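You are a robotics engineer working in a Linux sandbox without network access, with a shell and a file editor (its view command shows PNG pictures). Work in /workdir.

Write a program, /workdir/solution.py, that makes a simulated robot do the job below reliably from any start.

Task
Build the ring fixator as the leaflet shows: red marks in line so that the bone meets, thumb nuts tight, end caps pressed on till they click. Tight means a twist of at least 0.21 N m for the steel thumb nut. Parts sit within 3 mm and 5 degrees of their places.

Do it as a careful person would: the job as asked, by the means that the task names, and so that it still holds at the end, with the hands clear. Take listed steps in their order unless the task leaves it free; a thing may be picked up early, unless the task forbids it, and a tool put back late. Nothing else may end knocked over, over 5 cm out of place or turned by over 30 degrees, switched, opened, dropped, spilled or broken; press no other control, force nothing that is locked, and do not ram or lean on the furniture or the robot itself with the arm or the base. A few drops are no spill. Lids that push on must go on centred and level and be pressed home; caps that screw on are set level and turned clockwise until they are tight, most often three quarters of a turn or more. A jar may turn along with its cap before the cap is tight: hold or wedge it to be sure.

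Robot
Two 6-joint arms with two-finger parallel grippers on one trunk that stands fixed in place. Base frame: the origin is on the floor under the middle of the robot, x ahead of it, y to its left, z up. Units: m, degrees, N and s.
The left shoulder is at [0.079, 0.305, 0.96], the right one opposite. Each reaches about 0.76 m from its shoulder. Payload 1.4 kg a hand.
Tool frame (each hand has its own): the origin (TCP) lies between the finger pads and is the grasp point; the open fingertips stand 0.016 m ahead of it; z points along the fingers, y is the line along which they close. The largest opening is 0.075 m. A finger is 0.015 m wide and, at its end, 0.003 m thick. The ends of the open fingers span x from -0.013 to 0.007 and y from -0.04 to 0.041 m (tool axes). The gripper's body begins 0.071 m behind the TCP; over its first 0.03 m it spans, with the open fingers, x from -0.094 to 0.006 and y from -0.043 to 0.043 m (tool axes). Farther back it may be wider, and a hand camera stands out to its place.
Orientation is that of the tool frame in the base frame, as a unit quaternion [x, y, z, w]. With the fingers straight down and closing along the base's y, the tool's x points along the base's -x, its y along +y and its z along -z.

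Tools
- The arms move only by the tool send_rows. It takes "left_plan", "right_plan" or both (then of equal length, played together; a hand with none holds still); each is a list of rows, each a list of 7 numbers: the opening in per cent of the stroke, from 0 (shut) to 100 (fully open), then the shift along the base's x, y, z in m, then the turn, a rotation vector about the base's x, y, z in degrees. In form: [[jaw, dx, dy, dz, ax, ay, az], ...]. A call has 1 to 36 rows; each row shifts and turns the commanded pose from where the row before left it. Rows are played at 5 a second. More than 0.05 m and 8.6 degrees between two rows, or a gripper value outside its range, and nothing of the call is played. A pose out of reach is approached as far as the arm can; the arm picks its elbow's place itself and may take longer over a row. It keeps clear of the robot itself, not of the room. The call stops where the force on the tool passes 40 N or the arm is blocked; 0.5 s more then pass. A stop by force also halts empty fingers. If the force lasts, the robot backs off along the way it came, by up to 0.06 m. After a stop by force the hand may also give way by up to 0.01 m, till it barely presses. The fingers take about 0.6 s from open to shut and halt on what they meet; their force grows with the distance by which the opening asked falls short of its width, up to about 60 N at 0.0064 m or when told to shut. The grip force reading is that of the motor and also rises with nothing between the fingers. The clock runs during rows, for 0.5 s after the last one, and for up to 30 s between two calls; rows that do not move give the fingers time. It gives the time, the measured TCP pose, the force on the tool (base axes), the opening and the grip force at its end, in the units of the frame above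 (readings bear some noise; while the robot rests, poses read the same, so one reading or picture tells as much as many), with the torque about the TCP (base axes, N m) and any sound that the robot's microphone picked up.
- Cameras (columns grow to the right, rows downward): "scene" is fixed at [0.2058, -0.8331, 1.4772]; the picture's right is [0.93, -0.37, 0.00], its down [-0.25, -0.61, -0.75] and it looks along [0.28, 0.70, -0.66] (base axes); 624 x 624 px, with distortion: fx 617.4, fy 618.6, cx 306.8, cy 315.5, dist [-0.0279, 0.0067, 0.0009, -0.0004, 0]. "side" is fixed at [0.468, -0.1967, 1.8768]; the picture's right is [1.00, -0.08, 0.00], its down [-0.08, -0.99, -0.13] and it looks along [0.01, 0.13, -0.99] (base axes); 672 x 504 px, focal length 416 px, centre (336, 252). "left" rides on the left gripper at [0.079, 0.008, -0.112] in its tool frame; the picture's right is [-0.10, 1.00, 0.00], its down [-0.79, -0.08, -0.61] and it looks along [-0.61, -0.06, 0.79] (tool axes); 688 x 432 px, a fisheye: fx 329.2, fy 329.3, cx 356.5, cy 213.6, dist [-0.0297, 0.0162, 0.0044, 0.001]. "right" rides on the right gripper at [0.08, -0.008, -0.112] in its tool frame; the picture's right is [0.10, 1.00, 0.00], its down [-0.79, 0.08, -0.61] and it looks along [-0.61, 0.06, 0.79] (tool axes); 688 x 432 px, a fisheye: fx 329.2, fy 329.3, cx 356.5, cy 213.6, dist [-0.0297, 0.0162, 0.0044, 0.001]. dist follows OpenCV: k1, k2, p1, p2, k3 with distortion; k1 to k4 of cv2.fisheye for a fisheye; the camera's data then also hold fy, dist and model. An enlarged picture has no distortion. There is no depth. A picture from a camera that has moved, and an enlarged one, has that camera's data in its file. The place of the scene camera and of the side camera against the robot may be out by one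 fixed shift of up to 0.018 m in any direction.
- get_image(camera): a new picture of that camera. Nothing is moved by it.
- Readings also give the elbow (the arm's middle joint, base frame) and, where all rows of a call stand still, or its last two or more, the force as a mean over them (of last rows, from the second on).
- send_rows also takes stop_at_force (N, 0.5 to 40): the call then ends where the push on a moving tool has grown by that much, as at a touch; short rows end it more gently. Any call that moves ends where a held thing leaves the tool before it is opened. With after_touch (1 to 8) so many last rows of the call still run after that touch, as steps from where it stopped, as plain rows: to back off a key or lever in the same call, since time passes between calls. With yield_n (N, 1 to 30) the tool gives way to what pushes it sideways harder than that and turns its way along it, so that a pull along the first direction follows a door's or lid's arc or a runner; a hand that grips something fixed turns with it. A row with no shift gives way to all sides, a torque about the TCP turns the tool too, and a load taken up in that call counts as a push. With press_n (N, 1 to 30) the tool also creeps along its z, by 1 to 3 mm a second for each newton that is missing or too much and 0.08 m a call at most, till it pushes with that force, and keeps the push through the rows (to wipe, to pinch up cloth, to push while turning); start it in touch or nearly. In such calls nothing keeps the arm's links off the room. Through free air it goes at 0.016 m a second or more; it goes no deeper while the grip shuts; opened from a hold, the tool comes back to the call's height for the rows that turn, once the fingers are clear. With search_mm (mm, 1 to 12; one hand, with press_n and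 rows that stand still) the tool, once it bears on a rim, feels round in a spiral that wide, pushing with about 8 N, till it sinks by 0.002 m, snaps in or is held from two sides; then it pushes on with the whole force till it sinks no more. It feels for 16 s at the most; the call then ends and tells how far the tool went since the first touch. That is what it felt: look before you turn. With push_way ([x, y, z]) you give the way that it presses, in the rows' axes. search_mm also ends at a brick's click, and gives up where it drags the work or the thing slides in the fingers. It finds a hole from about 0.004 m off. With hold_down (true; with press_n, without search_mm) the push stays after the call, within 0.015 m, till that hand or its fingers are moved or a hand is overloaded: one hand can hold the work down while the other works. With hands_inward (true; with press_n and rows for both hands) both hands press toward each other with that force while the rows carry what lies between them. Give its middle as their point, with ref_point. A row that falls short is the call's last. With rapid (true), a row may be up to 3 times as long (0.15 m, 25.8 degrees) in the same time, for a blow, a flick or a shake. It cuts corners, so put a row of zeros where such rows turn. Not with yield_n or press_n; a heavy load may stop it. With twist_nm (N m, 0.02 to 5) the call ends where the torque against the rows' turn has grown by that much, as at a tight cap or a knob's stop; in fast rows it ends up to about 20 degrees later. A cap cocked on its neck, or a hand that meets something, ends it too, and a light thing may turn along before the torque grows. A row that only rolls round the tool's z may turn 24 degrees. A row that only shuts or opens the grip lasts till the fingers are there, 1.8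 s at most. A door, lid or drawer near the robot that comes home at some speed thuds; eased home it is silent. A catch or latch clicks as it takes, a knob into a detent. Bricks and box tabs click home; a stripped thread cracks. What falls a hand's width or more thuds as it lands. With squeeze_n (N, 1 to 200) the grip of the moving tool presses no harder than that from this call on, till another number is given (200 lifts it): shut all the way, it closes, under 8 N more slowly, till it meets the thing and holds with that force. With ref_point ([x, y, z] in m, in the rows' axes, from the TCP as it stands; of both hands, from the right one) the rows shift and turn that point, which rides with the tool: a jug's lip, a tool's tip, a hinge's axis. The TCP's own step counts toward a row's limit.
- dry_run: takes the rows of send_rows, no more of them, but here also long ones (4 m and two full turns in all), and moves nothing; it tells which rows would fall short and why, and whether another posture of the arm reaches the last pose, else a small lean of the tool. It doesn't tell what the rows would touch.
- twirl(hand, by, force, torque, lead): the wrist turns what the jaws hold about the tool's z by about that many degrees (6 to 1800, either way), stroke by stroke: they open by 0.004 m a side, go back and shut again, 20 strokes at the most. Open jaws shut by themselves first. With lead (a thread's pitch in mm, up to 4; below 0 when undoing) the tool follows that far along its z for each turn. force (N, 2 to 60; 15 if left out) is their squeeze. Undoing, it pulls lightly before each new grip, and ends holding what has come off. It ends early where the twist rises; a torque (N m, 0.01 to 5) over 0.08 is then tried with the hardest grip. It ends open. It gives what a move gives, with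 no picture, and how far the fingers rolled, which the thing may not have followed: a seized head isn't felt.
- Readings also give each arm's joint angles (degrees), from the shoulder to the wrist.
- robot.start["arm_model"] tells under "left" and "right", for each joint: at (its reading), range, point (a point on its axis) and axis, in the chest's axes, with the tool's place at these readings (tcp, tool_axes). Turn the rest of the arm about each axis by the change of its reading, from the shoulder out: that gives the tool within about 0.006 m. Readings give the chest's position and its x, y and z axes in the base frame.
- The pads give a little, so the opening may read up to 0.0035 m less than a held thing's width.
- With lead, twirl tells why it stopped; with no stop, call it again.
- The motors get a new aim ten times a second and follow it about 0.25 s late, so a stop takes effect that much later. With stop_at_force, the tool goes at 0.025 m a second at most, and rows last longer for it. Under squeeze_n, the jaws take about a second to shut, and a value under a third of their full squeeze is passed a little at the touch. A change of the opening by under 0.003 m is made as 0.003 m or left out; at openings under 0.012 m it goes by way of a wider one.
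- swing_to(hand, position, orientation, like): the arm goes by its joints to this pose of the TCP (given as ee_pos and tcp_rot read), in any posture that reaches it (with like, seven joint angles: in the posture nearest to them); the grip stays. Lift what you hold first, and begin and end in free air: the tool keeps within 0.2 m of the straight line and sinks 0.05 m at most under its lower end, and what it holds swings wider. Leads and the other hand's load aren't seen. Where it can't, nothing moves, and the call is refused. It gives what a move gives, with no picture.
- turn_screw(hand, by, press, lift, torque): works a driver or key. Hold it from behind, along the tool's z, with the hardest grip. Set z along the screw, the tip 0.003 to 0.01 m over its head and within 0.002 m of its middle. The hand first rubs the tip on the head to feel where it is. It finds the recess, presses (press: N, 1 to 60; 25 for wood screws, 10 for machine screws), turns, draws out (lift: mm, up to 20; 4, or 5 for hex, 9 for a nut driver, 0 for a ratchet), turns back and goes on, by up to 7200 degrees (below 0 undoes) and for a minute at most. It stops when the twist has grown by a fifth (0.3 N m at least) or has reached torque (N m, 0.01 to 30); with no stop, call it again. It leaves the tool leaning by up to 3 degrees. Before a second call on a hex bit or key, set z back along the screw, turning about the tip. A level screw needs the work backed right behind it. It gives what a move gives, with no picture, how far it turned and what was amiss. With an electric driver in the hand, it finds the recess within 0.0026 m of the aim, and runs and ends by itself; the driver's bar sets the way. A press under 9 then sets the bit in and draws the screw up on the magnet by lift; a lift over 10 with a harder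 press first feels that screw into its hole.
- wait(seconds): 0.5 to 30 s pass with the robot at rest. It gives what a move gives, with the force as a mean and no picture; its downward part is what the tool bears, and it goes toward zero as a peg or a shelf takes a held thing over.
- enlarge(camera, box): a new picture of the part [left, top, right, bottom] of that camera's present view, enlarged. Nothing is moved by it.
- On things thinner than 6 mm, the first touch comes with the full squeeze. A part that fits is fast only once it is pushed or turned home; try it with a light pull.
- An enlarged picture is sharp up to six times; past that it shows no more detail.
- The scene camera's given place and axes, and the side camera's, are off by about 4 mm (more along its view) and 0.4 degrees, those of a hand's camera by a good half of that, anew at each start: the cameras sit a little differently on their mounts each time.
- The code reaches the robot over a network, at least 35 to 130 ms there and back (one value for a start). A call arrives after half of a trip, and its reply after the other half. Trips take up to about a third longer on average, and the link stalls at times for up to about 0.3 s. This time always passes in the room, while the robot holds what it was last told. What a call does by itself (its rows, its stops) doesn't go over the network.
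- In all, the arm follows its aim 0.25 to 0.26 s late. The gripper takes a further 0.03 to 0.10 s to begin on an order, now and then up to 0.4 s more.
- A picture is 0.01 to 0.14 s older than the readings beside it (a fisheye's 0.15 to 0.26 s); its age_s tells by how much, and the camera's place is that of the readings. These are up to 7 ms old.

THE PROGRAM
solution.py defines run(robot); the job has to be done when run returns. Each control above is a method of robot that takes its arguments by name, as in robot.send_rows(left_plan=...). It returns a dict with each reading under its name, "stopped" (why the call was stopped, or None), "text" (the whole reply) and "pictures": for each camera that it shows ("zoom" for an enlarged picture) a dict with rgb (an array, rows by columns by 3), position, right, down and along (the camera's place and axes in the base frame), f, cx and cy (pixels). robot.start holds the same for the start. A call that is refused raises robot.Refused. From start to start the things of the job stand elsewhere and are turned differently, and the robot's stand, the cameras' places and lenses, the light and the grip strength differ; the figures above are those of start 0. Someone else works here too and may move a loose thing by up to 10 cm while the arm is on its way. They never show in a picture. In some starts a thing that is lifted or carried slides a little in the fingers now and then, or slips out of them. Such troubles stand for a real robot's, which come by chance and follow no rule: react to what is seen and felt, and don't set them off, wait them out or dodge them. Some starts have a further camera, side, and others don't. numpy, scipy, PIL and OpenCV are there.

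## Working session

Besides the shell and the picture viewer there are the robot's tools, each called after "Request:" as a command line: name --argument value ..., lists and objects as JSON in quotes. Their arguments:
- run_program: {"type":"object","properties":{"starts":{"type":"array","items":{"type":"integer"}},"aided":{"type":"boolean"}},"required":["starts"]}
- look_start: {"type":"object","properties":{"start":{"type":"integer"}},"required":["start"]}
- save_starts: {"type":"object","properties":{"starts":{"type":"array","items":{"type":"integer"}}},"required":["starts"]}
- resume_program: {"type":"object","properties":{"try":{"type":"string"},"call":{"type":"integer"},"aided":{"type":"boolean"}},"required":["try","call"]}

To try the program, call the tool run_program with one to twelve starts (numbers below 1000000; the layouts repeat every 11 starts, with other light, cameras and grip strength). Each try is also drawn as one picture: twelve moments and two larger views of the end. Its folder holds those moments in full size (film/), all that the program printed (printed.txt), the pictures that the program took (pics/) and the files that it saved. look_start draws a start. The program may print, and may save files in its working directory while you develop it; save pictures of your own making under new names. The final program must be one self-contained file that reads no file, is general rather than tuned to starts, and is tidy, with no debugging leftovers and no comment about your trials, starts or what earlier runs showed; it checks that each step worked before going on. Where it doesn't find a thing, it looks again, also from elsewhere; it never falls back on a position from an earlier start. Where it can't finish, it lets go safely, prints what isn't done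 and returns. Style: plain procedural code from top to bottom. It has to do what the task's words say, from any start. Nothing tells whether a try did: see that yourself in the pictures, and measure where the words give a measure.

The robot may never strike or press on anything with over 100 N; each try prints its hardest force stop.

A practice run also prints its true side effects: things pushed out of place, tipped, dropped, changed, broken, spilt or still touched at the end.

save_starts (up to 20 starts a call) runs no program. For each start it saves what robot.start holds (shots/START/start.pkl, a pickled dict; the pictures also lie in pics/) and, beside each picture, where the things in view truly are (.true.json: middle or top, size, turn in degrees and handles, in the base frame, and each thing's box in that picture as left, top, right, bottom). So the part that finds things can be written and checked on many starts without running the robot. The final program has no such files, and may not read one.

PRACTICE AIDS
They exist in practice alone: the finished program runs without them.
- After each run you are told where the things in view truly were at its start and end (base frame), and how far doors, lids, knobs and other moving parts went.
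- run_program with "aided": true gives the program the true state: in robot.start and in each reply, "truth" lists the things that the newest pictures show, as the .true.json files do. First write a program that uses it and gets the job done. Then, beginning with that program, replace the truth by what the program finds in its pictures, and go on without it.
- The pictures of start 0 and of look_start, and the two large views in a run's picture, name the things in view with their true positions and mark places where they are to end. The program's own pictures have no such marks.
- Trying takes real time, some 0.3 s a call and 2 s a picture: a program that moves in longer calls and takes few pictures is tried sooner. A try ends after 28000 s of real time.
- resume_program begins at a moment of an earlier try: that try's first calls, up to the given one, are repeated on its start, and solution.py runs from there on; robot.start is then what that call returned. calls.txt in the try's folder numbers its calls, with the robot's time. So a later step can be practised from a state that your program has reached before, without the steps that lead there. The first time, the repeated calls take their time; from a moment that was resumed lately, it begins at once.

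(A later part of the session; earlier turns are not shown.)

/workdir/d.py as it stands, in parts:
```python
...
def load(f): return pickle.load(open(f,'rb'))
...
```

```bash
cd /workdir; cat src/55_models* src/60_vis* src/65_find*
```

```text
# ---------------------------------------------------------------- the parts' edges

def circle(r, z, n, centre=np.zeros(3), eye=None, side=1, least=0.0):
    """With an eye, only the arc whose outer (side 1) or inner (side -1) wall faces it."""
    a = (np.arange(n) + 0.5) * 2 * np.pi / n
    X = centre + polar(r, a, z)
    keep = slice(None) if eye is None else side * ((eye - X) * polar(1, a)).sum(1) > least * np.linalg.norm(eye - X, axis=1)
    return X[keep], polar(1, a + np.pi / 2)[keep]


def segment(a, b, n):
    a, b = np.asarray(a, float), np.asarray(b, float)
    return a + ((np.arange(n) + 0.5) / n)[:, None] * (b - a), np.tile(unit(b - a), (n, 1))


def join(parts):
    return np.vstack([p[0] for p in parts]), np.vstack([p[1] for p in parts])


def raised(edges, p):
    def model(eye):
        X, along = edges(eye - p)
        return X + p, along
    return model


def combined(models, bone):
    """Several models as one, less what the bone (its radius and top) hides."""
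    def model(eye):
        X, along = join([(np.zeros((0, 3)),) * 2] + [edges(eye) for edges in models])
        d = eye - X
        nearest = X + d * np.clip(-(X * d)[:, :2].sum(1) / (d * d)[:, :2].sum(1), 0, 1)[:, None]
        keep = (np.hypot(*nearest[:, :2].T) > bone[0]) | (nearest[:, 2] > bone[1])
        return X[keep], along[keep]
    return model


def flanks(r, z0, z1, n, eye, centre=np.zeros(3)):
    d = eye - centre
    toward, aside = np.arctan2(d[1], d[0]), np.arccos(min(r / np.hypot(d[0], d[1]), 1))
    return join([segment(centre + polar(r, a, z0), centre + polar(r, a, z1), n) for a in (toward - aside, toward + aside)])


def tube(r, z0, z1, eye, bore=0.0):
    parts = [flanks(r, z0, z1, max(6, int((z1 - z0) / 0.0012)), eye)]
    for z, facing in ((z0, eye[2] < z0), (z1, eye[2] > z1)):
        parts.append(circle(r, z, 40, eye=None if facing else eye))
    if bore and eye[2] > z1 + 0.1 * np.linalg.norm(eye):
        parts.append(circle(bore, z1, 20))
    return join(parts)


def ring_edges(eye, z=RING_T):
    """z: the height of the ring's upper face."""
    parts = []
    for r, side in ((0.07, 1), (0.0499, -1)):
        parts += [circle(r, z, 120), circle(r, z - RING_T, 120, eye=eye, side=side, least=0.2)]
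    for a in range(15, 360, 15):
        if a % 90 and a not in (30, 150, 210, 330):
            parts.append(circle(0.0037 if a % 120 == 0 else 0.00172, z, 8, polar(0.06, a * DEG)))
    parts += [segment([-0.051, y, z], [-0.069, y, z], 10) for y in (-0.007, 0.007)]
    return join(parts)


def rod_edges(eye, rod, above=BASE_RING_Z):
    parts = [flanks(ROD_R, above, ROD_TOP - 0.001, max(6, int((ROD_TOP - above) / 0.003)), eye, rod),
             circle(0.002, ROD_TOP, 12, rod, None if eye[2] > ROD_TOP else eye)]
    if above < THREAD_Z:
        parts.append(circle(ROD_R, THREAD_Z, 16, rod, eye))
    return join(parts)


def base_edges(eye):
    corners = np.array([[1, 1, 1], [-1, 1, 1], [-1, -1, 1], [1, -1, 1]]) * [0.0838, 0.0892, 0.0115]
    return join([ring_edges(eye, BASE_RING_Z)] + [segment(corners[i], corners[i - 1], 20) for i in range(4)]
                + [rod_edges(eye, rod) for rod in RODS])


def knurl(r, z, eye=None):
    """The zigzag round a thumb nut; with an eye, only its near side."""
    corners = polar(r * np.where(np.arange(49) % 2, 0.946, 1), np.arange(49) * np.pi / 24, z)
    X, along = join([segment(a, b, 2) for a, b in zip(corners, corners[1:])])
    keep = slice(None) if eye is None else X @ unit(eye * [1, 1, 0]) > 0.3 * r
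    return X[keep], along[keep]


def nut_edges(eye):
    toward, aside = np.arctan2(eye[1], eye[0]), np.arccos(min(0.014 / np.hypot(eye[0], eye[1]), 1))
    teeth = [np.round((toward + side * aside) / TOOTH) * TOOTH for side in (-1, 1)]
    parts = [knurl(0.014, 0.0055, eye), knurl(0.014, 0.0145, eye)] + [segment(polar(0.014, a, 0.0055), polar(0.014, a, 0.0145), 12) for a in teeth]
    if eye[2] > 0.015 + 0.06 * np.linalg.norm(eye):
        parts += [knurl(0.0135, 0.015), circle(0.00316, 0.015, 24)]
    return join(parts)


def cap_edges(eye):
    return join([flanks(0.007, 0, 0.013, 14, eye), circle(0.007, 0, 40, eye=eye), circle(0.007, 0.013, 40, eye=eye),
                 circle(0.004, 0.016, 24, eye=None if eye[2] > 0.016 else eye)])


def part_edges(kind):
    part = PARTS[kind]
    special = {'blue ring': ring_edges, 'gold ring': ring_edges, 'thumb nut': nut_edges, 'end cap': cap_edges}
    return special.get(kind, lambda eye: tube(part['r'], 0, part['height'], eye, 0.00435))


# ---------------------------------------------------------------- laying a model's edges on a picture
# A model is a function of the eye's place (in the model's axes) that gives points on its visible edges and their directions.

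def image_edges(pic, C, edges):
    """The usable edge points of a model at C (in the camera's axes), their pixels and their normals there."""
    X, along = edges(inv(C)[:3, 3])
    uv = to_pixels(pic, apply(C, X))
    d = to_pixels(pic, apply(C, X + 1e-4 * along)) - uv
    d /= np.linalg.norm(d, axis=1)[:, None] + 1e-12
    keep = inside(pic, uv) & (apply(C, X)[:, 2] > 0.02) & (sample(pic['covered'], uv) == 0)
    return X[keep], uv[keep], np.c_[-d[keep, 1], d[keep, 0]]


def nearest_edges(pic, uv, normals, half):
    """How far along each normal the likeliest edge within half pixels lies, and how strong it is."""
    steps = np.arange(-half - 2, half + 3)
    along = np.c_[normals[:, 1], -normals[:, 0]]
    profile = sum(sample(pic['soft'], (uv + k * along)[:, None] + steps[:, None] * normals[:, None]) for k in range(-2, 3))
    slope = np.linalg.norm(profile[:, 2:] - profile[:, :-2], axis=2) / 10
    a, b, c = slope[:, :-2], slope[:, 1:-1], slope[:, 2:]
    offsets = steps[2:-2] + np.clip(0.5 * (a - c) / np.minimum(a - 2 * b + c, -1e-9), -1, 1)
    score = np.where((b >= a) & (b > c) & (b > 0.004), np.sqrt(b) * np.exp(-0.5 * (offsets / (0.6 * half)) ** 2), 0)
    i, k = np.arange(len(uv)), score.argmax(1)
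    return offsets[i, k], np.where(score[i, k] > 0, b[i, k], 0)


def fit(pics, T, edges, spread, halves=(12, 8, 5, 3, 2, 2), prior=None):
    """Refines the model's pose T, which is known to within spread of prior; also gives the share of its edges that were met."""
    prior, stiff = T if prior is None else prior, np.asarray(spread, float) ** -2
    for half in halves:
        rows = [np.zeros((0, 8))]
        for pic in pics:
            C = inv(pic['pose']) @ T
            X, uv, normals = image_edges(pic, C, edges)
            if len(X):
                moves = [((to_pixels(pic, apply(C @ twist(e), X)) - uv) * normals).sum(1) / 1e-5 for e in np.eye(6) * 1e-5]
                rows.append(np.stack(moves + list(nearest_edges(pic, uv, normals, half)), 1))
        rows = np.vstack(rows)
        if len(rows) < 12:
            return T, 0.0
        J, off, strength, x = rows[:, :6], rows[:, 6], rows[:, 7], np.zeros(6)
        for scale in np.maximum(half * np.array([1, 0.6, 0.4, 0.3]), 0.6):
            w = np.minimum(strength / 0.015, 1) / (1 + ((off - J @ x) / scale) ** 2) ** 2 / (1 + half / 3)
            x = np.linalg.solve(J.T @ (J * w[:, None]) + np.diag(stiff), J.T @ (w * off) + stiff * untwist(inv(T) @ prior))
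        T = T @ twist(x)
    return T, np.mean((strength > 0) & (np.abs(off - J @ x) < 1.2))


def edge_field(image, floor=0.01):
    """The direction of the edge at each pixel as a doubled angle, of length one where the edge is clear."""
    gx, gy = cv2.Sobel(image, -1, 1, 0, scale=0.125), cv2.Sobel(image, -1, 0, 1, scale=0.125)
    xx, yy, xy = (gx * gx).sum(2), (gy * gy).sum(2), (gx * gy).sum(2)
    return cv2.GaussianBlur(np.dstack([xx - yy, 2 * xy]), (0, 0), 1) / (cv2.GaussianBlur(xx + yy, (0, 0), 1)[..., None] + floor ** 2)


def slide(pic, T, edges, reach, scales=(1,), blur=1.5):
    """Shifts the model across the picture, by up to reach pixels, to where its edges agree best; also gives that agreement."""
    C = inv(pic['pose']) @ T
    X, uv, normals = image_edges(pic, C, edges)
    if len(X) < 12:
        return T, 0.0
    if 'field' not in pic:
        pic['field'] = edge_field(pic['soft']) * (pic['covered'] == 0)[..., None]
    pad, size = reach + 120, 2 * reach + 1
    field = cv2.copyMakeBorder(cv2.GaussianBlur(pic['field'], (0, 0), blur), pad, pad, pad, pad, cv2.BORDER_CONSTANT)
    doubled = np.float32(np.c_[normals[:, 0] ** 2 - normals[:, 1] ** 2, 2 * normals[:, 0] * normals[:, 1]])
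    middle = apply(C, X.mean(0))
    centre, best = to_pixels(pic, middle), (-np.inf,)
    for scale in scales:
        corners = np.rint(centre + (uv - centre) * scale).astype(int) + pad - reach
        scores = sum(field[v:v + size, u:u + size] @ d for (u, v), d in zip(corners, doubled)) / len(uv)
        best = max(best, (scores.max(), scale) + np.unravel_index(scores.argmax(), scores.shape))
    score, scale, v, u = best
    moved = middle
    for _ in range(4):
        miss = centre + [u - reach, v - reach] - to_pixels(pic, moved)
        moved = unit(moved + np.r_[miss, 0] * moved[2] / pic['f']) * np.linalg.norm(middle) / scale
    return pic['pose'] @ shifted(C, moved - middle), score


def top_view(pic, centre, half, cell):
    """The picture as seen from above on the level plane through centre: the places, their colours and which are in view."""
    axis = np.arange(-half, half + cell / 2, cell)
    X = centre + np.stack(np.meshgrid(axis, axis, 0), -1)[:, :, 0]
    C = apply(inv(pic['pose']), X)
    uv = to_pixels(pic, C)
    return X, sample(pic['soft'], uv), inside(pic, uv) & (C[..., 2] > 0.03) & (sample(pic['covered'], uv) == 0)


def colour_names(soft):
    """For colours taken from a picture's smoothed copy: which are red, orange, gold, green, blue, dark or pale."""
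    hsv = cv2.cvtColor(np.float32(soft ** 2 - 0.02).clip(0, 1).reshape(-1, 1, 3), cv2.COLOR_RGB2HSV).reshape(soft.shape)
    hue, rich, light = hsv[..., 0], hsv[..., 1], hsv[..., 2]
    return dict(red=((hue < 15) | (hue > 330)) & (rich > 0.33) & (light > 0.3),
                orange=(hue > 16) & (hue < 45) & (rich > 0.55) & (light > 0.35),
                gold=(hue > 34) & (hue < 70) & (rich > 0.25) & (light > 0.35),
                green=(hue > 105) & (hue < 175) & (rich > 0.4) & (light > 0.1),
                blue=(hue > 185) & (hue < 250) & (rich > 0.33) & (light > 0.25),
                grey=(rich < 0.25) & (light < 0.8) | (light < 0.2))


# ---------------------------------------------------------------- finding the base and learning the arms' errors

def view_pose(target, heading, steep, distance, below, roll=0.0):
    """A tool pose from which the camera looks down at target at that steepness and sees it so far below the fingers."""
    R = grip_pose(np.zeros(3), heading, (90 - steep + below - 37.6) * DEG)[:3, :3] @ turns(2, roll * DEG)
    eye = target - distance * polar(np.cos(steep * DEG), heading, -np.sin(steep * DEG))
    return pose(R, eye - R @ [0.079, 0, -0.112])


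def bearing(arm, p):
    return np.arctan2(*(p - arm['root'])[1::-1])


def find_view(job, arm, target, heading, steep, distance, below=16, roll=0):
    """A pose for looking at target, as near to the one asked as the arm allows, or None."""
    aside = wrap(heading - bearing(arm, target))
    changes = itertools.product((0, 0.2, 0.4, 0.7, 1), (0, -6, 6, -12, 12, -18, 18, -24, 24), np.arange(0, 0.25, 0.025))
    for k, more, back in sorted(changes, key=lambda c: 0.5 * c[0] * abs(aside) / DEG + abs(c[1]) + 250 * c[2]):
        view = view_pose(target, heading - k * aside, np.clip(steep + more, 16, 80), distance + back, below, roll)
        lift = headroom(job, arm, view)
        if lift < 0.07 and leeway(arm, shifted(view, UP * lift)) > 7 * DEG:
            return shifted(view, UP * lift)
    return None


def look_at(job, arm, *view):
    T = find_view(job, arm, *view)
    if T is not None:
        travel(job, arm, T, rest=2)
    return T is not None


def find_ring(pic, colour, centre, half, scales):
    """The best ring of that colour on the level plane through centre: its upper face's pose, turned by its red mark, or None."""
    cell = 0.002
    X, view, seen = top_view(pic, centre, half, cell)
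    names = colour_names(view)
    field = edge_field(view, 0.02) * cv2.erode(np.uint8(seen), np.ones((5, 5)))[..., None]
    x, y = np.meshgrid(*[np.arange(-48, 49) * cell] * 2)
    r, a, best = np.hypot(x, y), np.arctan2(y, x), (0.25, None)
    for scale in scales:
        rims = sum(np.exp(-0.5 * ((r - scale * s) / 0.0025) ** 2) for s in (0.05, 0.07))
        band = np.float32(np.abs(r - scale * 0.06) < 0.007)
        edges = sum(cv2.filter2D(field[..., i], -1, np.float32(rims * f(2 * a) / rims.sum())) for i, f in enumerate((np.cos, np.sin)))
        scores = edges * cv2.filter2D(np.float32(names[colour] & seen), -1, band / band.sum())
        i = np.unravel_index(scores.argmax(), scores.shape)
        if scores[i] > best[0]:
            best = scores[i], X[i], scale
    if best[1] is None:
        return None
    _, middle, scale = best
    mark = X[names['red'] & seen & (np.abs(np.linalg.norm(X - middle, axis=2) - scale * 0.06) < 0.012)]
    if len(mark) < 8:
        return None
    away = middle - np.median(mark, axis=0)
    eye = pic['pose'][:3, 3]
    return upright(eye + (middle - eye) / scale, np.arctan2(away[1], away[0]))


def base_outline(base):
    return apply(base, np.vstack([polar(0.085, np.arange(8) * np.pi / 4, 0.02), RODS + UP * ROD_TOP]))


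def sight_base(pic, guess, reach):
    """The bare base's pose as this picture shows it, or None."""
    found, _ = slide(pic, guess, base_edges, reach, (0.96, 0.98, 1, 1.02, 1.04), 2.5)
    found, share = fit([pic], found, base_edges, [0.01] * 3 + [0.05] * 3, (24, 16, 12, 12, 8, 8, 5, 3, 2, 2))
    return found if share > 0.6 else None


def learn_errors(job, arm, sightings, base_is_known):
    """Fits the arm's errors, and if need be the base's place, to sightings: (reading, slack, base in the camera's axes)."""
    guess = job['base']

    def base_of(x):
        return guess if base_is_known else guess @ upright(x[25:28], x[28])

    def misses(x):
        rows = []
        for read, slack, seen in sightings:
            trial = dict(arm, errors=x[:25], slack=slack)
            rows.append(untwist(inv(true_pose(trial, read)) @ base_of(x) @ inv(seen) @ inv(mount(trial))))
        rows = np.array(rows) / ([0.0003] * 3 + [0.0015] * 3)
        rows /= (1 + (rows ** 2).sum(1, keepdims=True) / 60) ** 0.25
        return np.r_[rows.ravel(), (x[:25] - ERROR_MEAN) / ERROR_SPREAD, x[25:] / 0.1]

    x = least_squares(misses, np.r_[arm['errors'], np.zeros(4)], x_scale=0.001, max_nfev=15).x
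    arm['errors'], job['base'] = x[:25], base_of(x)
    job['table'] = job['base'][2, 3]


def search_base(job, arm):
    """Looks over the table until the base shows, and gives its rough pose as the hand's camera has it."""
    for x, y in ((0.52, 0.04), (0.52, 0.25), (0.52, -0.2), (0.64, 0.0), (0.42, 0.0)):
        target = np.array([x, y, TABLE_GUESS + BASE_RING_Z])
        if look_at(job, arm, target, 0.6 * bearing(arm, target), 55, 0.44):
            ring = find_ring(photo(job, arm), 'grey', target, 0.36, (0.88, 0.94, 1, 1.06, 1.12))
            if ring is not None:
                return shifted(ring, -UP * BASE_RING_Z)
    raise Unfinished('the base is not in sight')


def calibrate(job, arm):
    """Looks at the base from all sides, and learns from that where the hand and its camera truly are."""
    base_is_known, sightings = job['base'] is not None, []
    if not base_is_known:
        job['base'] = search_base(job, arm)
    for aside, steep, distance, below, roll in CALIBRATION_VIEWS:
        target = apply(job['base'], UP * 0.06)
        if not look_at(job, arm, target, bearing(arm, target) + aside * DEG, steep, distance, below, roll):
            continue
        guess = job['base']
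        if len(sightings) < 2:
            ring = find_ring(photo(job, arm), 'grey', apply(guess, UP * BASE_RING_Z), 0.16, (0.92, 0.96, 1, 1.04, 1.08))
            guess = guess if ring is None else shifted(ring, -UP * BASE_RING_Z)
        pic = photo(job, arm, base_outline(guess))
        found = sight_base(pic, guess, 50)
        if found is not None:
            sightings.append((pic['read'], arm['slack'], inv(pic['pose']) @ found))
            learn_errors(job, arm, sightings, base_is_known)
    if len(sightings) < 5:
        raise Unfinished('the base could not be seen well enough')
    arm['doubt'], arm['sightings'] = 0.012, sightings
```

```bash
cd /workdir; cat src/70_handle*; cat dbg.py; cat build.py
```

```text
# ---------------------------------------------------------------- picking up

def outline_of(T, r, z0, z1):
    return apply(T, np.vstack([polar(r, np.arange(8) * np.pi / 4, z) for z in (z0, z1)]))


def blocks_of(kind, T):
    """A part as convex blocks, a little larger than it is."""
    part = PARTS[kind]
    if 'ring' not in kind:
        return [outline_of(T, part['r'] + 0.002, -0.001, part['height'])]
    cuts = [[polar(r, a, z) for r in (0.0485, 0.072) for z in (-0.0005, RING_T + 0.0005)] for a in np.arange(25) * np.pi / 12]
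    return [apply(T, a + b) for a, b in zip(cuts, cuts[1:])] + [outline_of(T, part['width'] / 2 + 0.002, -part['hang'], part['height'])]


def picture_of(job, arm, kind, T, margin):
    part = PARTS[kind]
    return photo(job, arm, outline_of(T, part['r'] + margin, -margin, part['height'] + margin))


def free_turn(kind, spread):
    return spread if 'ring' in kind or kind == 'thumb nut' else 1e-4


def locate(job, arm, thing, margin):
    """Measures a standing thing's place anew, if it is within margin of where it was last seen."""
    kind, edges = thing['kind'], part_edges(thing['kind'])
    pic = picture_of(job, arm, kind, thing['pose'], margin)
    pixels = pic['f'] * margin / np.linalg.norm(thing['pose'][:3, 3] - pic['pose'][:3, 3])
    starts = [thing['pose'] @ upright([0, 0, 0], k * TOOTH / 4) for k in range(4 if kind == 'thumb nut' else 1)]
    T, _ = max((slide(pic, T, edges, int(min(pixels, 110)), (0.94, 0.96, 0.98, 1, 1.02, 1.04, 1.06)) for T in starts), key=lambda found: found[1])
    T, share = fit([pic], T, edges, [0.005] * 3 + [0.01, 0.01, free_turn(kind, 0.05)], (8, 5, 5, 3, 2, 2))
    note('locate', pic, job, T, edges, share, T[:3, 3] - thing['pose'][:3, 3])
    if share > 0.6:
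        thing['pose'] = upright(T[:3, 3], yaw_of(T))
    return share > 0.6


def check_hold(job, arm, kind):
    """Measures how the part sits in the fingers; False if it is not seen there."""
    edges, held = part_edges(kind), arm['held']
    pic = picture_of(job, arm, kind, tool(arm) @ held, 0.007)
    pic['covered'][:] = 0
    cover(pic, [apply(pic['tool'], b) for b in gripper_blocks(arm['opening'] - 0.003)[:-1]])
    best = None, 0.55
    for pitch in (0, -4, 4, -9, 9):
        T = pic['tool'] @ upright(GRIP_POINT) @ twist([0, 0, 0, 0, pitch * DEG, 0]) @ upright(-GRIP_POINT) @ held
        T, _ = slide(pic, T, edges, int(pic['f'] * 0.05), (0.98, 0.99, 1, 1.01, 1.02))
        T, share = fit([pic], T, edges, [0.002] * 3 + [0.03, 0.03, free_turn(kind, 0.05)], (8, 8, 5, 3, 2, 2))
        best = max(best, (T, share - 0.004 * abs(pitch)), key=lambda found: found[1])
        if share > 0.88:
            break
    note('hold', pic, job, T if best[0] is None else best[0], edges, best[1], untwist(inv(held) @ inv(pic['tool']) @ (T if best[0] is None else best[0])))
    if best[0] is not None:
        arm['held'] = inv(pic['tool']) @ best[0]
    return best[0] is not None


def pick_up(job, way):
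    arm, thing = way['arm'], way['thing']
    part = PARTS[thing['kind']]

    def grip():
        return grip_pose(apply(thing['pose'], UP * part['grip']), way['pick'], way['tilt'])

    arm['jaw'] = part['width'] + GAPE + 0.006
    travel(job, arm, shifted(grip(), UP * 0.04), rest=2)
    if not locate(job, arm, thing, 0.012):
        return False
    arm['jaw'] = part['width'] + GAPE
    settle(job, arm, grip(), 0.001, 0.001)
    if not locate(job, arm, thing, 0.005):
        return False
    if np.linalg.norm(apply(tool(arm), GRIP_POINT) - apply(grip(), GRIP_POINT)) > 0.0018:
        settle(job, arm, grip(), 0.001, 0.001)
    held = inv(tool(arm)) @ thing['pose']
    held[1, 3] -= apply(held, UP * part['grip'])[1]
    set_jaw(job, arm, 0, 1)
    print('  opening', arm['opening'], 'grip point', mm(apply(held, UP * part['grip'])))
    arm.update(held=held, weight=part.get('weight', 0.1), load_depth=part['grip'] + part['hang'] + 0.008)
    glide(job, arm, shifted(grip(), UP * (0.025 + part['hang'])), 0.012, rest=0)
    return True


# ---------------------------------------------------------------- putting on the rods

def rods_edges(job):
    """The model of what still shows of the rods."""
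    tops = [max([BASE_RING_Z] + [PARTS[t['kind']]['seat'] + (RING_T if t['rod'] is None else PARTS[t['kind']]['height'])
                                for t in job['things'] if t['placed'] and t['rod'] in (None, rod)]) for rod in range(3)]
    return combined([lambda eye, p=p, top=top: rod_edges(eye, p, top) for p, top in zip(RODS, tops) if top < ROD_TOP - 0.005], bone_of(job))


def bone_of(job):
    """Radius and top of the bone as far as it is built."""
    rings = [PARTS[t['kind']] for t in job['things'] if t['placed'] and t['rod'] is None]
    return max([(0.012, BASE_RING_Z + 0.012)] + [(part['width'] / 2, part['seat'] + part['height']) for part in rings])


def frame_edges(job):
    """The model of the fixator's top storey: the last ring, what sits on it, and the rods."""
    placed = [t for t in job['things'] if t['placed']]
    floor = max([BASE_RING_Z - RING_T] + [PARTS[t['kind']]['seat'] for t in placed if t['rod'] is None])
    models = [raised(ring_edges, UP * floor), rods_edges(job)]
    for t in placed:
        if PARTS[t['kind']]['seat'] > floor and t['kind'] != 'thumb nut':
            models.append(raised(part_edges(t['kind']), RODS[t['rod']] + UP * PARTS[t['kind']]['seat']))
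    return combined(models, bone_of(job))


def sight_rods(job, arm, kind=None):
    """The fixator's pose as the hand's camera has it just now, or None."""
    pic = photo(job, arm, apply(job['base'], np.vstack([RODS + UP * z for z in (0.13, ROD_TOP)])), 20)
    if kind is not None:
        cover(pic, blocks_of(kind, pic['tool'] @ arm['held']))
    frame, spread = frame_edges(job), [0.003] * 3 + [0.002] * 3
    starts = job['base'], slide(pic, job['base'], frame, 20, (0.99, 1, 1.01))[0]
    T, share = max((fit([pic], T, frame, spread, (8, 5, 3, 2)) for T in starts), key=lambda found: found[1])
    T, _ = fit([pic], T, rods_edges(job), [0.0005] * 3 + [0.002] * 3, (3, 2, 2))
    note('rods', pic, job, T, frame, share, apply(T, UP * ROD_TOP) - apply(job['base'], UP * ROD_TOP))
    return T if share > 0.5 else None


def line_up(job, way, rod):
    """Brings the held part just over the tip of its rod; gives the part's pose for when it is level with that tip."""
    arm, kind = way['arm'], way['thing']['kind']
    place = UP * ROD_TOP + (0 if rod is None else RODS[rod])
    yaw = 0 if rod is None else yaw_of(way['thing']['pose']) + way['place'] - way['pick'] - yaw_of(job['base'])
    mouth = job['base'] @ upright(place, yaw)
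    travel(job, arm, shifted(mouth, UP * 0.014) @ inv(arm['held']), rest=2)
    if not check_hold(job, arm, kind):
        return None
    for _ in range(3):
        settle(job, arm, shifted(mouth, UP * 0.004) @ inv(arm['held']), 0.0008, 0.002, 3)
        seen = sight_rods(job, arm, kind)
        if seen is None:
            return None
        mouth = seen @ upright(place, yaw)
        off = inv(mouth) @ tool(arm) @ arm['held']
        print('  off', pp(off))
        if np.hypot(*off[:2, 3]) + (rod is None) * 0.06 * abs(yaw_of(off)) < 0.0009:
            break
    return mouth


def depth_on(arm, mouth):
    """Where the held part is, seen from the rod's tip."""
    return (tool(arm) @ arm['held'])[:3, 3] - mouth[:3, 3]


def push_down(arm, mouth, d, force):
    return command(arm, shifted(mouth, d) @ inv(arm['held']), -UP * force)


def find_hole(job, arm, mouth, deep):
    """Presses the part lightly on the tip, and circles if need be, until it has sunk that deep."""
    play(job, arm, [push_down(arm, mouth, UP * z, f) for z, f in ((0.002, 0), (0, 0), (-0.001, 0.6), (-0.001, 1.2), (-0.001, 1.8), (-0.001, 1.8))])
    print('  pressed', mm(depth_on(arm, mouth)))
    for radius in (0.0012, 0.002, 0.0028, 0.0036):
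        if depth_on(arm, mouth)[2] < -deep:
            return True
        play(job, arm, [push_down(arm, mouth, polar(radius, a, -0.001), 2.5) for a in np.arange(1, 13) * np.pi / 6])
        print('  circled', mm(depth_on(arm, mouth)))
    return depth_on(arm, mouth)[2] < -deep


def slide_down(job, arm, mouth, depth):
    """Guides the part down its rod, step by step as it follows."""
    line, stalls = depth_on(arm, mouth) * [1, 1, 0], 0
    while stalls < 2:
        z = depth_on(arm, mouth)[2]
        if z < 0.001 - depth:
            break
        step = min(0.016, depth + z)
        play(job, arm, [push_down(arm, mouth, line + UP * (z - k * step), 0.6) for k in (0.25, 0.5, 0.75, 1)])
        stalls = stalls + 1 if z - depth_on(arm, mouth)[2] < 0.25 * step else 0
    print('  slid', mm(depth_on(arm, mouth)), 'of', mm(depth), st(arm))
    return -depth_on(arm, mouth)[2]


def let_go(job, arm, width):
    """Eases the hand's push, opens and goes up."""
    T = tool(arm)
    glide(job, arm, T, rest=0)
    set_jaw(job, arm, width, 4)
    arm.update(held=None, weight=0.0, load_depth=0.0)
    glide(job, arm, shifted(T, UP * max(0.01, job['table'] + ROD_TOP + 0.025 - T[2, 3])), 0.015, rest=0)
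import pickle, time, copy, traceback
from PIL import Image
np.set_printoptions(precision=4, suppress=True, linewidth=200)
DBG = dict(n=0, log=[], npic=0, clock=0)
class Spy:
    def __init__(s, robot): s._r = robot; s.start = robot.start; s.Refused = robot.Refused
    def __getattr__(s, name):
        f = getattr(s._r, name)
        def call(**kw):
            r = f(**kw); DBG['n'] += 1; DBG['clock'] = r.get('clock', DBG['clock'])
            DBG['log'].append((DBG['n'], name, kw, {k: v for k, v in r.items() if k not in ('pictures',)}))
            if 'truth' in r: DBG['truth'] = r['truth']
            if r.get('stopped'): print('  [%d] stopped: %s' % (DBG['n'], r['stopped']))
            for l in r.get('text', '').split('\n'):
                if l.split(':')[0] not in r and l.strip() and 'joints allow' not in l and name not in ('get_image', 'enlarge'): print('  [%d] %s' % (DBG['n'], l[:200]))
            for k in r:
                if 'sound' in k or 'heard' in k or 'reach' in k: print('  [%d] %s: %s' % (DBG['n'], k, r[k]))
            return r
        return call
def slim(job):
    j = {k: v for k, v in job.items() if k != 'robot'}; j = copy.deepcopy(j)
    for a in j['arms'].values(): a['lens'] = dict(a['lens'], rgb=np.zeros((432, 688, 0), np.uint8))
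    return j
def keep(pic, tag, job=None, **extra):
    pickle.dump(({k: v for k, v in pic.items() if k not in ('soft', 'field')}, slim(job) if job else None, extra), open('p_%s.pkl' % tag, 'wb'))
    Image.fromarray(pic['rgb']).save('p_%s.png' % tag, compress_level=1)
    return pic
def checkpoint(job, tag):
    pickle.dump((DBG['n'], slim(job)), open('ck_%s.pkl' % tag, 'wb')); print('checkpoint', tag, 'call', DBG['n'], 'clock', DBG['clock'])
def save_log(): pickle.dump(DBG['log'], open('log.pkl', 'wb'))
KIND={'short spacer':'short spacer','long spacer':'long spacer','blue fixator ring':'blue ring','gold fixator ring':'gold ring','steel collar':'collar','steel thumb nut':'thumb nut','end cap':'end cap'}
def truth_things(tr):
    out=[]; base=None
    for t in tr:
        c=np.array(t['centre'])
        if t['name']=='fixator base': base=upright([c[0],c[1],t['foot_top_z'][0]],(t['yaw']+90)*DEG); continue
        if t['name'] not in KIND: continue
        k=KIND[t['name']]; z=t['foot_top_z'][0]+PARTS[k]['hang']
        out.append(dict(kind=k,pose=upright([c[0],c[1],z],(t['yaw']+90)*DEG),placed=False,rod=None))
    for k in ('thumb nut','end cap'):
        L=[t for t in out if t['kind']==k]; C=[t for t in out if t['kind']=='collar']
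        if len(L)==2 and len(C)==3: out.append(dict(kind=k,pose=shifted(L[1]['pose'],C[2]['pose'][:3,3]-C[1]['pose'][:3,3]),placed=False,rod=None))
    return base,out
def calib_report(job, arm):
    rows = np.array([untwist(inv(true_pose(dict(arm, slack=sl), read)) @ job['base'] @ inv(C) @ inv(mount(arm))) for read, sl, C in arm['sightings']])
    x = arm['errors']
    print(arm['hand'], len(rows), 'rms', (rows.std(0) * ([1000] * 3 + [57.3] * 3)).round(2), 'off', (x[:6] / DEG).round(1), 'cam', (x[18:21] * 1000).round(1), 'base', job['base'][:3, 3], round(yaw_of(job['base']) / DEG, 2))
def restore(robot, f):
    n, job = pickle.load(open(f, 'rb')); job['robot'] = Spy(robot); DBG['n'] = n
    for a in job['arms'].values(): a['lens'] = dict(a['lens'], rgb=np.zeros((432, 688, 3), np.uint8)); a.setdefault('weight', 0.0); a['trim'] = a['trim'] if len(a['trim']) == 6 else np.zeros(6)
    return job
def things_from_truth(job, tr):
    B, things = truth_things(tr); M = job['base'] @ inv(B)
    for t in things: t['pose'] = M @ t['pose']
    job['things'] = things; job['stands'] = [t['pose'][:3, 3].copy() for t in things if 'ring' in t['kind']]
def mm(v): return (np.asarray(v) * 1000).round(1)
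def pp(T): x = untwist(T); return '%s mm %s deg' % (mm(x[:3]), (x[3:] / DEG).round(1))
def lean(T): return round(np.arccos(np.clip(T[2, 2], -1, 1)) / DEG, 1)
def st(arm): return 'F %s Tq %s op %.1f' % (arm['force'], arm['torque'], arm['opening'] * 1000)
def replay(robot, ck, logf, upto):
    """job from a checkpoint, with aims and readings carried on to call upto"""
    job = restore(robot, ck)
    for n, name, kw, rep in pickle.load(open(logf, 'rb')):
        if DBG['n'] < n <= upto and name == 'send_rows':
            for h, arm in job['arms'].items():
                for row in kw.get(h + '_plan', []):
                    A = arm['aim']; arm['aim'] = pose(rotv(np.array(row[4:]) * DEG) @ A[:3, :3], A[:3, 3] + row[1:4]); arm['jaw'] = row[0] / 100 * STROKE
            take_readings(job, rep)
    DBG['n'] = upto
    return job
def note(tag, pic, job, T, edges, share, d):
    DBG['npic'] += 1; name = '%03d_%s' % (DBG['n'], tag)
    keep(pic, name, job, T=T)
    im = pic['rgb'].copy(); X, uv, n = image_edges(pic, inv(pic['pose']) @ T, edges)
    for u, v in uv: cv2.circle(im, (int(round(u * 16)), int(round(v * 16))), 14, (255, 0, 255), -1, cv2.LINE_AA, 4)
    Image.fromarray(im).save('p_%s.png' % name, compress_level=1)
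    print('  %s share %.2f d %s' % (name, share, mm(d[:3])), (d[3:] / DEG).round(1) if len(d) > 3 else '')
import glob,sys
def source(extra=(), skip=()):
    fs=[f for f in sorted(glob.glob('/workdir/src/[0-9]*.py')) if not any(s in f for s in skip)]
    return ''.join(open(f).read() for f in fs)+''.join('\n\n'+open('/workdir/'+e).read() for e in extra)
if __name__=='__main__':
    open('/workdir/solution.py','w').write(source(sys.argv[1:]))
```

```bash
cd /workdir; cat d.py; cat xp.py; for e in e10 e13 e15 e17; do echo "#### $e"; cat $e.py; done; cat mont.py
```

```text
import build,pickle,json,glob,time,os
exec(compile(build.source(),'all.py','exec')); open('/workdir/all.py','w').write(build.source())
from mont import mont
from PIL import Image
np.set_printoptions(precision=4, suppress=True, linewidth=200)
def load(f): return pickle.load(open(f,'rb'))
class Fake: pass
KIND={'short spacer':'short spacer','long spacer':'long spacer','blue fixator ring':'blue ring','gold fixator ring':'gold ring','steel collar':'collar','steel thumb nut':'thumb nut','end cap':'end cap'}
def truth_things(tr):
    out=[]; base=None
    for t in tr:
        c=np.array(t['centre'])
        if t['name']=='fixator base': base=upright([c[0],c[1],t['foot_top_z'][0]],(t['yaw']+90)*DEG); continue
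        if t['name'] not in KIND: continue
        k=KIND[t['name']]; z=t['foot_top_z'][0]+PARTS[k]['hang']
        out.append(dict(kind=k,pose=upright([c[0],c[1],z],(t['yaw']+90)*DEG),placed=False,rod=None))
    for k in ('thumb nut','end cap'):
        L=[t for t in out if t['kind']==k]; C=[t for t in out if t['kind']=='collar']
        if len(L)==2 and len(C)==3: out.append(dict(kind=k,pose=shifted(L[1]['pose'],C[2]['pose'][:3,3]-C[1]['pose'][:3,3]),placed=False,rod=None))
    return base,out
def truth_job(s):
    r=Fake(); r.start=load('shots/%d/start.pkl'%s); job=new_job(r); best=[]
    for f in glob.glob('shots/%d/pics/*.true.json'%s):
        t=json.load(open(f))['things']
        if len(t)>len(best): best=t
    job['base'],job['things']=truth_things(best); job['table']=0.74
    job['stands']=[t['pose'][:3,3].copy() for t in job['things'] if 'ring' in t['kind']]
    return job
def lp(f):
    pic,job,extra=load(f)
    pic['soft']=cv2.GaussianBlur(np.sqrt(pic['rgb'].astype(np.float32)/255+0.02),(0,0),0.8)
    return pic,job,extra
def draw(pic,T,edges,im=None,col=(255,0,255),k=1):
    im=cv2.resize(pic['rgb'],None,fx=k,fy=k,interpolation=cv2.INTER_CUBIC) if im is None else im
    X,uv,n=image_edges(pic,inv(pic['pose'])@T,edges)
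    for u,v in uv: cv2.circle(im,(int(round(((u+.5)*k-.5)*16)),int(round(((v+.5)*k-.5)*16))),14,col,-1,cv2.LINE_AA,4)
    return im
def outline(pic,im=None):
    im=pic['rgb'].copy() if im is None else im
    cv2.drawContours(im,cv2.findContours(pic['covered'],cv2.RETR_LIST,cv2.CHAIN_APPROX_NONE)[0],-1,(0,255,255),1); return im
def grid(ims,cols,f='tmp/m.png',scale=1):
    h=max(i.shape[0] for i in ims); w=max(i.shape[1] for i in ims); rows=-(-len(ims)//cols)
    o=np.zeros((rows*h,cols*w,3),np.uint8)
    for k,i in enumerate(ims): o[k//cols*h:k//cols*h+i.shape[0],k%cols*w:k%cols*w+i.shape[1]]=i
    if scale!=1: o=cv2.resize(o,None,fx=scale,fy=scale,interpolation=cv2.INTER_AREA)
    Image.fromarray(o).save(f)
def unsoft(v): return np.uint8(np.clip(v**2-0.02,0,1)*255)
def bias_probe(job, way, rod, mouth, depth):
    arm, kind = way['arm'], way['thing']['kind']; place = UP * ROD_TOP + (0 if rod is None else RODS[rod])
    d = polar(1, way['place']); line = depth_on(arm, mouth) * [1, 1, 0]; z = depth_on(arm, mouth)[2]
    for f in (1.5, -1.5):
        play(job, arm, [command(arm, shifted(mouth, line + UP * z) @ inv(arm['held']), d * f * k) for k in (0.5, 1, 1)])
        check_hold(job, arm, kind); seen = sight_rods(job, arm, kind)
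        o = (tool(arm) @ arm['held'])[:3, 3] - apply(seen, place)
        print('  PROBE %+.1f N: by readings %.2f, by camera depth %.2f lat %.2f z %.1f' % (f, depth_on(arm, mouth) @ d * 1e3, o @ d * 1e3, o @ np.cross(UP, d) * 1e3, o[2] * 1e3))
    play(job, arm, [push_down(arm, mouth, line + UP * z, 0)])
#### e10
def run(robot):
    job = restore(robot, '/workdir/runs/015_start7/ck_short_spacer.pkl'); L, R = job['arms']['left'], job['arms']['right']
    try:
        for kind in ('blue ring', 'long spacer', 'gold ring', 'collar'):
            part = PARTS[kind]
            for rod in ([None] if 'ring' in kind else range(3)):
                way = choose(job, [t for t in job['things'] if t['kind'] == kind and not t['placed']], rod); arm = way['arm']
                print(kind, rod, arm['hand'], np.round([way['tilt'] / DEG, way['pick'] / DEG, way['place'] / DEG, way['drop'] * 1000]))
                park(job, R if arm is L else L)
                assert pick_up(job, way)
                mouth = line_up(job, way, rod)
                assert find_hole(job, arm, mouth, 0.004)
                if rod in (None, 0):
                    if 'spacer' in kind: slide_down(job, arm, mouth, 0.01)
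                    bias_probe(job, way, rod, mouth, 0.01)
                slide_down(job, arm, mouth, ROD_TOP - part['seat'] - way['drop'])
                let_go(job, arm, part['width'] + EASE)
                way['thing'].update(placed=True, rod=rod, pose=seat_of(job, kind, rod))
            checkpoint(job, kind.replace(' ', '_'))
    except Exception: traceback.print_exc()
    save_log()
#### e13
def run(robot):
    job = restore(robot, '/workdir/runs/019_start7/ck_turned.pkl'); L, R = job['arms']['left'], job['arms']['right']
    try:
        kind = 'thumb nut'; part = PARTS[kind]; rod = 2; arm = R; tilt = 35 * DEG
        t = apply(job['base'], RODS[rod] + UP * 0.165)
        watch = lambda tag: keep(photo(job, L, outline_of(upright(t), 0.02, -0.03, 0.03)), tag)
        mouth = job['mouth']; z = -0.0245; h1, h0 = -32 * DEG, 96 * DEG
        for stroke in range(18):
            p = mouth[:3, 3] + UP * (z + part['grip'])
            arm.update(held=None, weight=0)
            play(job, arm, [command(arm, tool(arm))])
            h = yaw_of(tool(arm) @ pose(turns(1, tilt - np.pi), np.zeros(3)))
            set_jaw(job, arm, part['width'] + 0.011, 2)
            play(job, arm, [command(arm, grip_pose(p, a, tilt)) for a in np.linspace(h, h0, int(abs(h - h0) / (8 * DEG)) + 2)[1:]] + [command(arm, grip_pose(p, h0, tilt))] * 2)
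            print(stroke, 'back', mm(apply(tool(arm), GRIP_POINT) - p), st(arm))
            thing = dict(kind=kind, pose=shifted(mouth, UP * z))
            if locate(job, arm, thing, 0.004):
                eye = (tool(arm) @ mount(arm))[:3, 3]; c = thing['pose'][:3, 3] + UP * 0.01; d = c - eye
                k = ((mouth[:3, 3] - eye)[:2] @ d[:2]) / (d[:2] @ d[:2]); z2 = (eye + k * d)[2] - 0.01 - mouth[2, 3]
                print('   nut', mm(thing['pose'][:3, 3] - mouth[:3, 3]), 'z on axis', mm(z2), 'tooth', round(yaw_of(thing['pose']) / DEG % 15, 1))
                z = z2
            if stroke % 3 == 0: watch('w%02d' % stroke)
            checkpoint(job, 's%d' % stroke)
            set_jaw(job, arm, 0, 1, squeeze_n=25)
            print('   shut', mm(apply(tool(arm), GRIP_POINT) - p), st(arm), job['robot'].start['clock'])
            r = play(job, arm, [command(arm, grip_pose(p, a, tilt), -UP * 1.0) for a in np.linspace(h0, h1, 17)[1:]], twist_nm=0.25)
            print('   turned', round(yaw_of(tool(arm) @ pose(turns(1, tilt - np.pi), np.zeros(3))) / DEG, 1), mm(apply(tool(arm), GRIP_POINT) - p), st(arm), r['right_grip_force'])
            if r['stopped']: print(r['text']); checkpoint(job, 'stop'); break
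        watch('wend')
    except Exception: traceback.print_exc()
    save_log()
#### e15
def run(robot):
    job = replay(robot, '/workdir/runs/020_start7/ck_s16.pkl', '/workdir/runs/022_start7/log.pkl', 549); L, R = job['arms']['left'], job['arms']['right']
    try:
        arm = R; rod = 2
        let_go(job, arm, 0.04)
        nut = min([t for t in job['things'] if t['kind'] == 'thumb nut'], key=lambda t: t['pose'][0, 3]); nut.update(placed=True, rod=rod, pose=seat_of(job, 'thumb nut', rod))
        kind = 'end cap'; part = PARTS[kind]
        way = choose(job, [t for t in job['things'] if t['kind'] == kind and not t['placed']], rod); arm = way['arm']
        print(kind, rod, arm['hand'], np.round([way['tilt'] / DEG, way['pick'] / DEG, way['place'] / DEG, way['drop'] * 1000]))
        t = apply(job['base'], RODS[rod] + UP * 0.175)
        watch = lambda tag: keep(photo(job, L, outline_of(upright(t), 0.02, -0.03, 0.03)), tag)
        assert pick_up(job, way)
        mouth = line_up(job, way, rod)
        job['mouth'] = mouth; job['way'] = {k: v for k, v in way.items() if k not in ('arm', 'thing')}; checkpoint(job, 'cap')
        watch('w00')
        play(job, arm, [push_down(arm, mouth, UP * z, f) for z, f in ((0.002, 0), (0, 0), (-0.001, 0.6), (-0.001, 1.2), (-0.001, 1.8), (-0.001, 1.8))])
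        print('pressed', mm(depth_on(arm, mouth)), st(arm)); watch('w01')
        last = 2
        for f in (3, 5, 8, 11, 14, 17, 20, 23, 26):
            z = depth_on(arm, mouth)[2]
            r = play(job, arm, [push_down(arm, mouth, UP * z, g) for g in ((last + f) / 2, f, f, f)]); last = f
            print('pressed', f, pp(inv(mouth) @ tool(arm) @ arm['held']), st(arm), r.get('right_mean force'), (ik(arm, arm['aim']) / DEG).round()); watch('w%02d' % f)
            if r['stopped']: break
        z = depth_on(arm, mouth)[2]
        play(job, arm, [push_down(arm, mouth, UP * z, g) for g in np.linspace(last, 0, 8)])
        print('eased', pp(inv(mouth) @ tool(arm) @ arm['held']), st(arm)); watch('w40')
        let_go(job, arm, 0.025); watch('w50')
    except Exception: traceback.print_exc()
    save_log()
#### e17
def run(robot):
    robot = Spy(robot); job = new_job(robot); L, R = job['arms']['left'], job['arms']['right']
    try:
        park(job, R)
        for arm in (L, R):
            calibrate(job, arm); calib_report(job, arm)
            for v, aside in enumerate((0, 35)):
                for i, (x, y) in enumerate(((0.42, 0.2), (0.6, 0.2), (0.6, 0.4), (0.42, 0.4))):
                    c = np.array([x, job['base'][1, 3] + arm['side'] * y, job['table'] + 0.02])
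                    if look_at(job, arm, c, bearing(arm, c) + aside * DEG * arm['side'], 55, 0.34):
                        keep(photo(job, arm, outline_of(upright(c), 0.13, -0.02, 0.02), 0), '%s%d%d' % (arm['hand'][0], v, i), job, centre=c)
                    else: print('no view', c)
            if arm is L and abs(job['base'][0, 3] - 0.533) < 0.025 and abs(job['base'][1, 3]) < 0.02:
                rng = np.random.default_rng(1); arm['extra'] = []
                for i in range(24):
                    target = apply(job['base'], UP * 0.06)
                    if look_at(job, arm, target, bearing(arm, target) + rng.uniform(-60, 60) * DEG, rng.uniform(20, 60), rng.uniform(0.26, 0.36), 16, rng.uniform(-25, 25)):
                        pic = photo(job, arm, base_outline(job['base'])); found = sight_base(pic, job['base'], 50)
                        if found is not None: arm['extra'].append((pic['read'], arm['slack'], inv(pic['pose']) @ found))
            park(job, arm)
        checkpoint(job, 'cal')
    except Exception: traceback.print_exc()
    save_log()
import sys
from PIL import Image, ImageDraw
def mont(out, files, cols=2, scale=1.0, label=True):
    ims=[Image.open(f).convert('RGB') if isinstance(f,str) else Image.fromarray(f) for f in files]
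    ims=[i.resize((int(i.width*scale),int(i.height*scale)),Image.LANCZOS) if scale!=1 else i for i in ims]
    w=max(i.width for i in ims); h=max(i.height for i in ims)
    rows=(len(ims)+cols-1)//cols
    M=Image.new('RGB',(w*cols,h*rows))
    for k,i in enumerate(ims):
        if label and isinstance(files[k],str):
            d=ImageDraw.Draw(i); t='/'.join(files[k].split('/')[-3:]).replace('pics/','').replace('.png',''); d.rectangle([0,0,6*len(t)+4,12],fill=(0,0,0)); d.text((2,0),t,fill=(255,255,0))
        M.paste(i,((k%cols)*w,(k//cols)*h))
    M.save(out)
if __name__=='__main__':
    mont(sys.argv[1], sys.argv[4:], int(sys.argv[2]), float(sys.argv[3]))
```

```bash
cd /workdir; ls runs/025_start24 runs/025_start24/pics runs/025_start22; cat runs/025_start24/printed.txt | tail -30; ls shots
```

```text
runs/025_start22:
calls.txt
ck_cal.pkl
film
film.png
log.pkl
p_l00.pkl
p_l00.png
p_l01.pkl
p_l01.png
p_l02.pkl
p_l02.png
p_l03.pkl
p_l03.png
p_l10.pkl
p_l10.png
p_l11.pkl
p_l11.png
p_l12.pkl
p_l12.png
p_l13.pkl
p_l13.png
p_r00.pkl
p_r00.png
p_r01.pkl
p_r01.png
p_r02.pkl
p_r02.png
p_r03.pkl
p_r03.png
p_r10.pkl
p_r10.png
p_r11.pkl
p_r11.png
p_r12.pkl
p_r12.png
p_r13.pkl
p_r13.png
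pics
printed.txt
solution.py

runs/025_start24:
calls.txt
film
film.png
log.pkl
pics
printed.txt
solution.py

runs/025_start24/pics:
000_left.json
000_left.png
000_right.json
000_right.png
000_scene.json
000_scene.png
000_side.json
000_side.png
004_left.json
004_left.png
006_left.json
006_left.png
007_zoom.json
007_zoom.png
009_left.json
009_left.png
010_zoom.json
010_zoom.png
013_left.json
013_left.png
014_zoom.json
014_zoom.png
016_left.json
016_left.png
017_zoom.json
017_zoom.png
019_left.json
019_left.png
020_zoom.json
020_zoom.png
023_left.json
023_left.png
024_zoom.json
024_zoom.png
026_left.json
026_left.png
027_zoom.json
027_zoom.png
030_left.json
030_left.png
031_zoom.json
031_zoom.png
033_left.json
033_left.png
034_zoom.json
034_zoom.png
036_zoom.json
036_zoom.png
Traceback (most recent call last):
  File "solution.py", line 1184, in run
    calibrate(job, arm); calib_report(job, arm)
    ~~~~~~~~~^^^^^^^^^^
  File "solution.py", line 896, in calibrate
    raise Unfinished('the base could not be seen well enough')
<run_path>.Unfinished: the base could not be seen well enough
0
1
10
2
3
4
5
6
7
8
9
```

```bash
cd /workdir; cat runs/025_start24/calls.txt | head -40; cat runs/025_start24/pics/007_zoom.json; echo; cat runs/025_start24/pics/006_left.json; python3 -c "
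import pickle
L=pickle.load(open('runs/025_start24/log.pkl','rb'))
print([ (n,name) for n,name,kw,r in L])
print(L[3][3].keys())
s=pickle.load(open('shots/2/start.pkl','rb')); print(s.keys()); print({k:(v if k!='rgb' else v.shape) for k,v in s['pictures']['left'].items()})
"
```

```text
1 2.8 s send_rows
2 6.0 s send_rows
3 6.1 s get_image
4 8.4 s send_rows
5 8.5 s get_image
6 8.6 s enlarge
7 10.7 s send_rows
8 10.7 s get_image
9 10.9 s enlarge
10 14.1 s send_rows
11 14.2 s get_image
12 14.3 s enlarge
13 15.9 s send_rows
14 16.0 s get_image
15 16.1 s enlarge
16 18.7 s send_rows
17 18.8 s get_image
18 18.9 s enlarge
19 21.6 s send_rows
20 21.6 s get_image
21 21.8 s enlarge
22 23.4 s send_rows
23 23.5 s get_image
24 23.6 s enlarge
25 26.9 s send_rows
26 26.9 s get_image
27 27.1 s enlarge
28 29.2 s send_rows
29 29.3 s get_image
30 29.4 s enlarge
31 31.7 s send_rows
32 31.8 s enlarge
{"position": [0.3787, 0.0738, 1.0238], "right": [0.6543, 0.755, 0.0421], "down": [0.2886, -0.3009, 0.909], "along": [0.699, -0.5826, -0.4147], "f": 890.7, "cx": 309.8, "cy": 658.4, "age_s": 0.201}
{"position": [0.3787, 0.0738, 1.0238], "right": [0.6543, 0.755, 0.0421], "down": [0.2886, -0.3009, 0.909], "along": [0.699, -0.5826, -0.4147], "f": 329.2, "cx": 356.5, "cy": 213.6, "fy": 329.3, "dist": [-0.0297, 0.0162, 0.0044, 0.001], "model": "fisheye", "age_s": 0.214}[(1, 'send_rows'), (2, 'send_rows'), (3, 'get_image'), (4, 'send_rows'), (5, 'get_image'), (6, 'enlarge'), (7, 'send_rows'), (8, 'get_image'), (9, 'enlarge'), (10, 'send_rows'), (11, 'get_image'), (12, 'enlarge'), (13, 'send_rows'), (14, 'get_image'), (15, 'enlarge'), (16, 'send_rows'), (17, 'get_image'), (18, 'enlarge'), (19, 'send_rows'), (20, 'get_image'), (21, 'enlarge'), (22, 'send_rows'), (23, 'get_image'), (24, 'enlarge'), (25,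 'send_rows'), (26, 'get_image'), (27, 'enlarge'), (28, 'send_rows'), (29, 'get_image'), (30, 'enlarge'), (31, 'send_rows'), (32, 'enlarge')]
dict_keys(['stopped', 'text', 'clock', 'left_ee_pos', 'left_tcp_rot', 'left_force', 'left_mean force', 'left_torque', 'left_opening', 'left_grip_force', 'left_joint angles', 'left_elbow', 'right_ee_pos', 'right_tcp_rot', 'right_force', 'right_mean force', 'right_torque', 'right_opening', 'right_grip_force', 'right_joint angles', 'right_elbow', "left joints allow a turn about the tool's z of", 'chest position', 'chest axes', 'truth'])
dict_keys(['stopped', 'text', 'clock', 'left_ee_pos', 'left_tcp_rot', 'left_force', 'left_torque', 'left_opening', 'left_grip_force', 'left_joint angles', 'left_elbow', 'right_ee_pos', 'right_tcp_rot', 'right_force', 'right_torque', 'right_opening', 'right_grip_force', 'right_joint angles', 'right_elbow', 'chest position', 'chest axes', 'pictures', 'arm_model'])
{'position': array([0.2226, 0.3998, 1.072 ]), 'right': array([0.0979, 0.9952, 0.0078]), 'down': array([ 0.79  , -0.0825,  0.6076]), 'along': array([ 0.6053, -0.0533, -0.7942]), 'f': 329.2, 'cx': 356.5, 'cy': 213.6, 'fy': 329.3, 'dist': array([-0.0297,  0.0162,  0.0044,  0.001 ]), 'model': 'fisheye', 'age_s': 0.224, 'rgb': (432, 688, 3)}
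```

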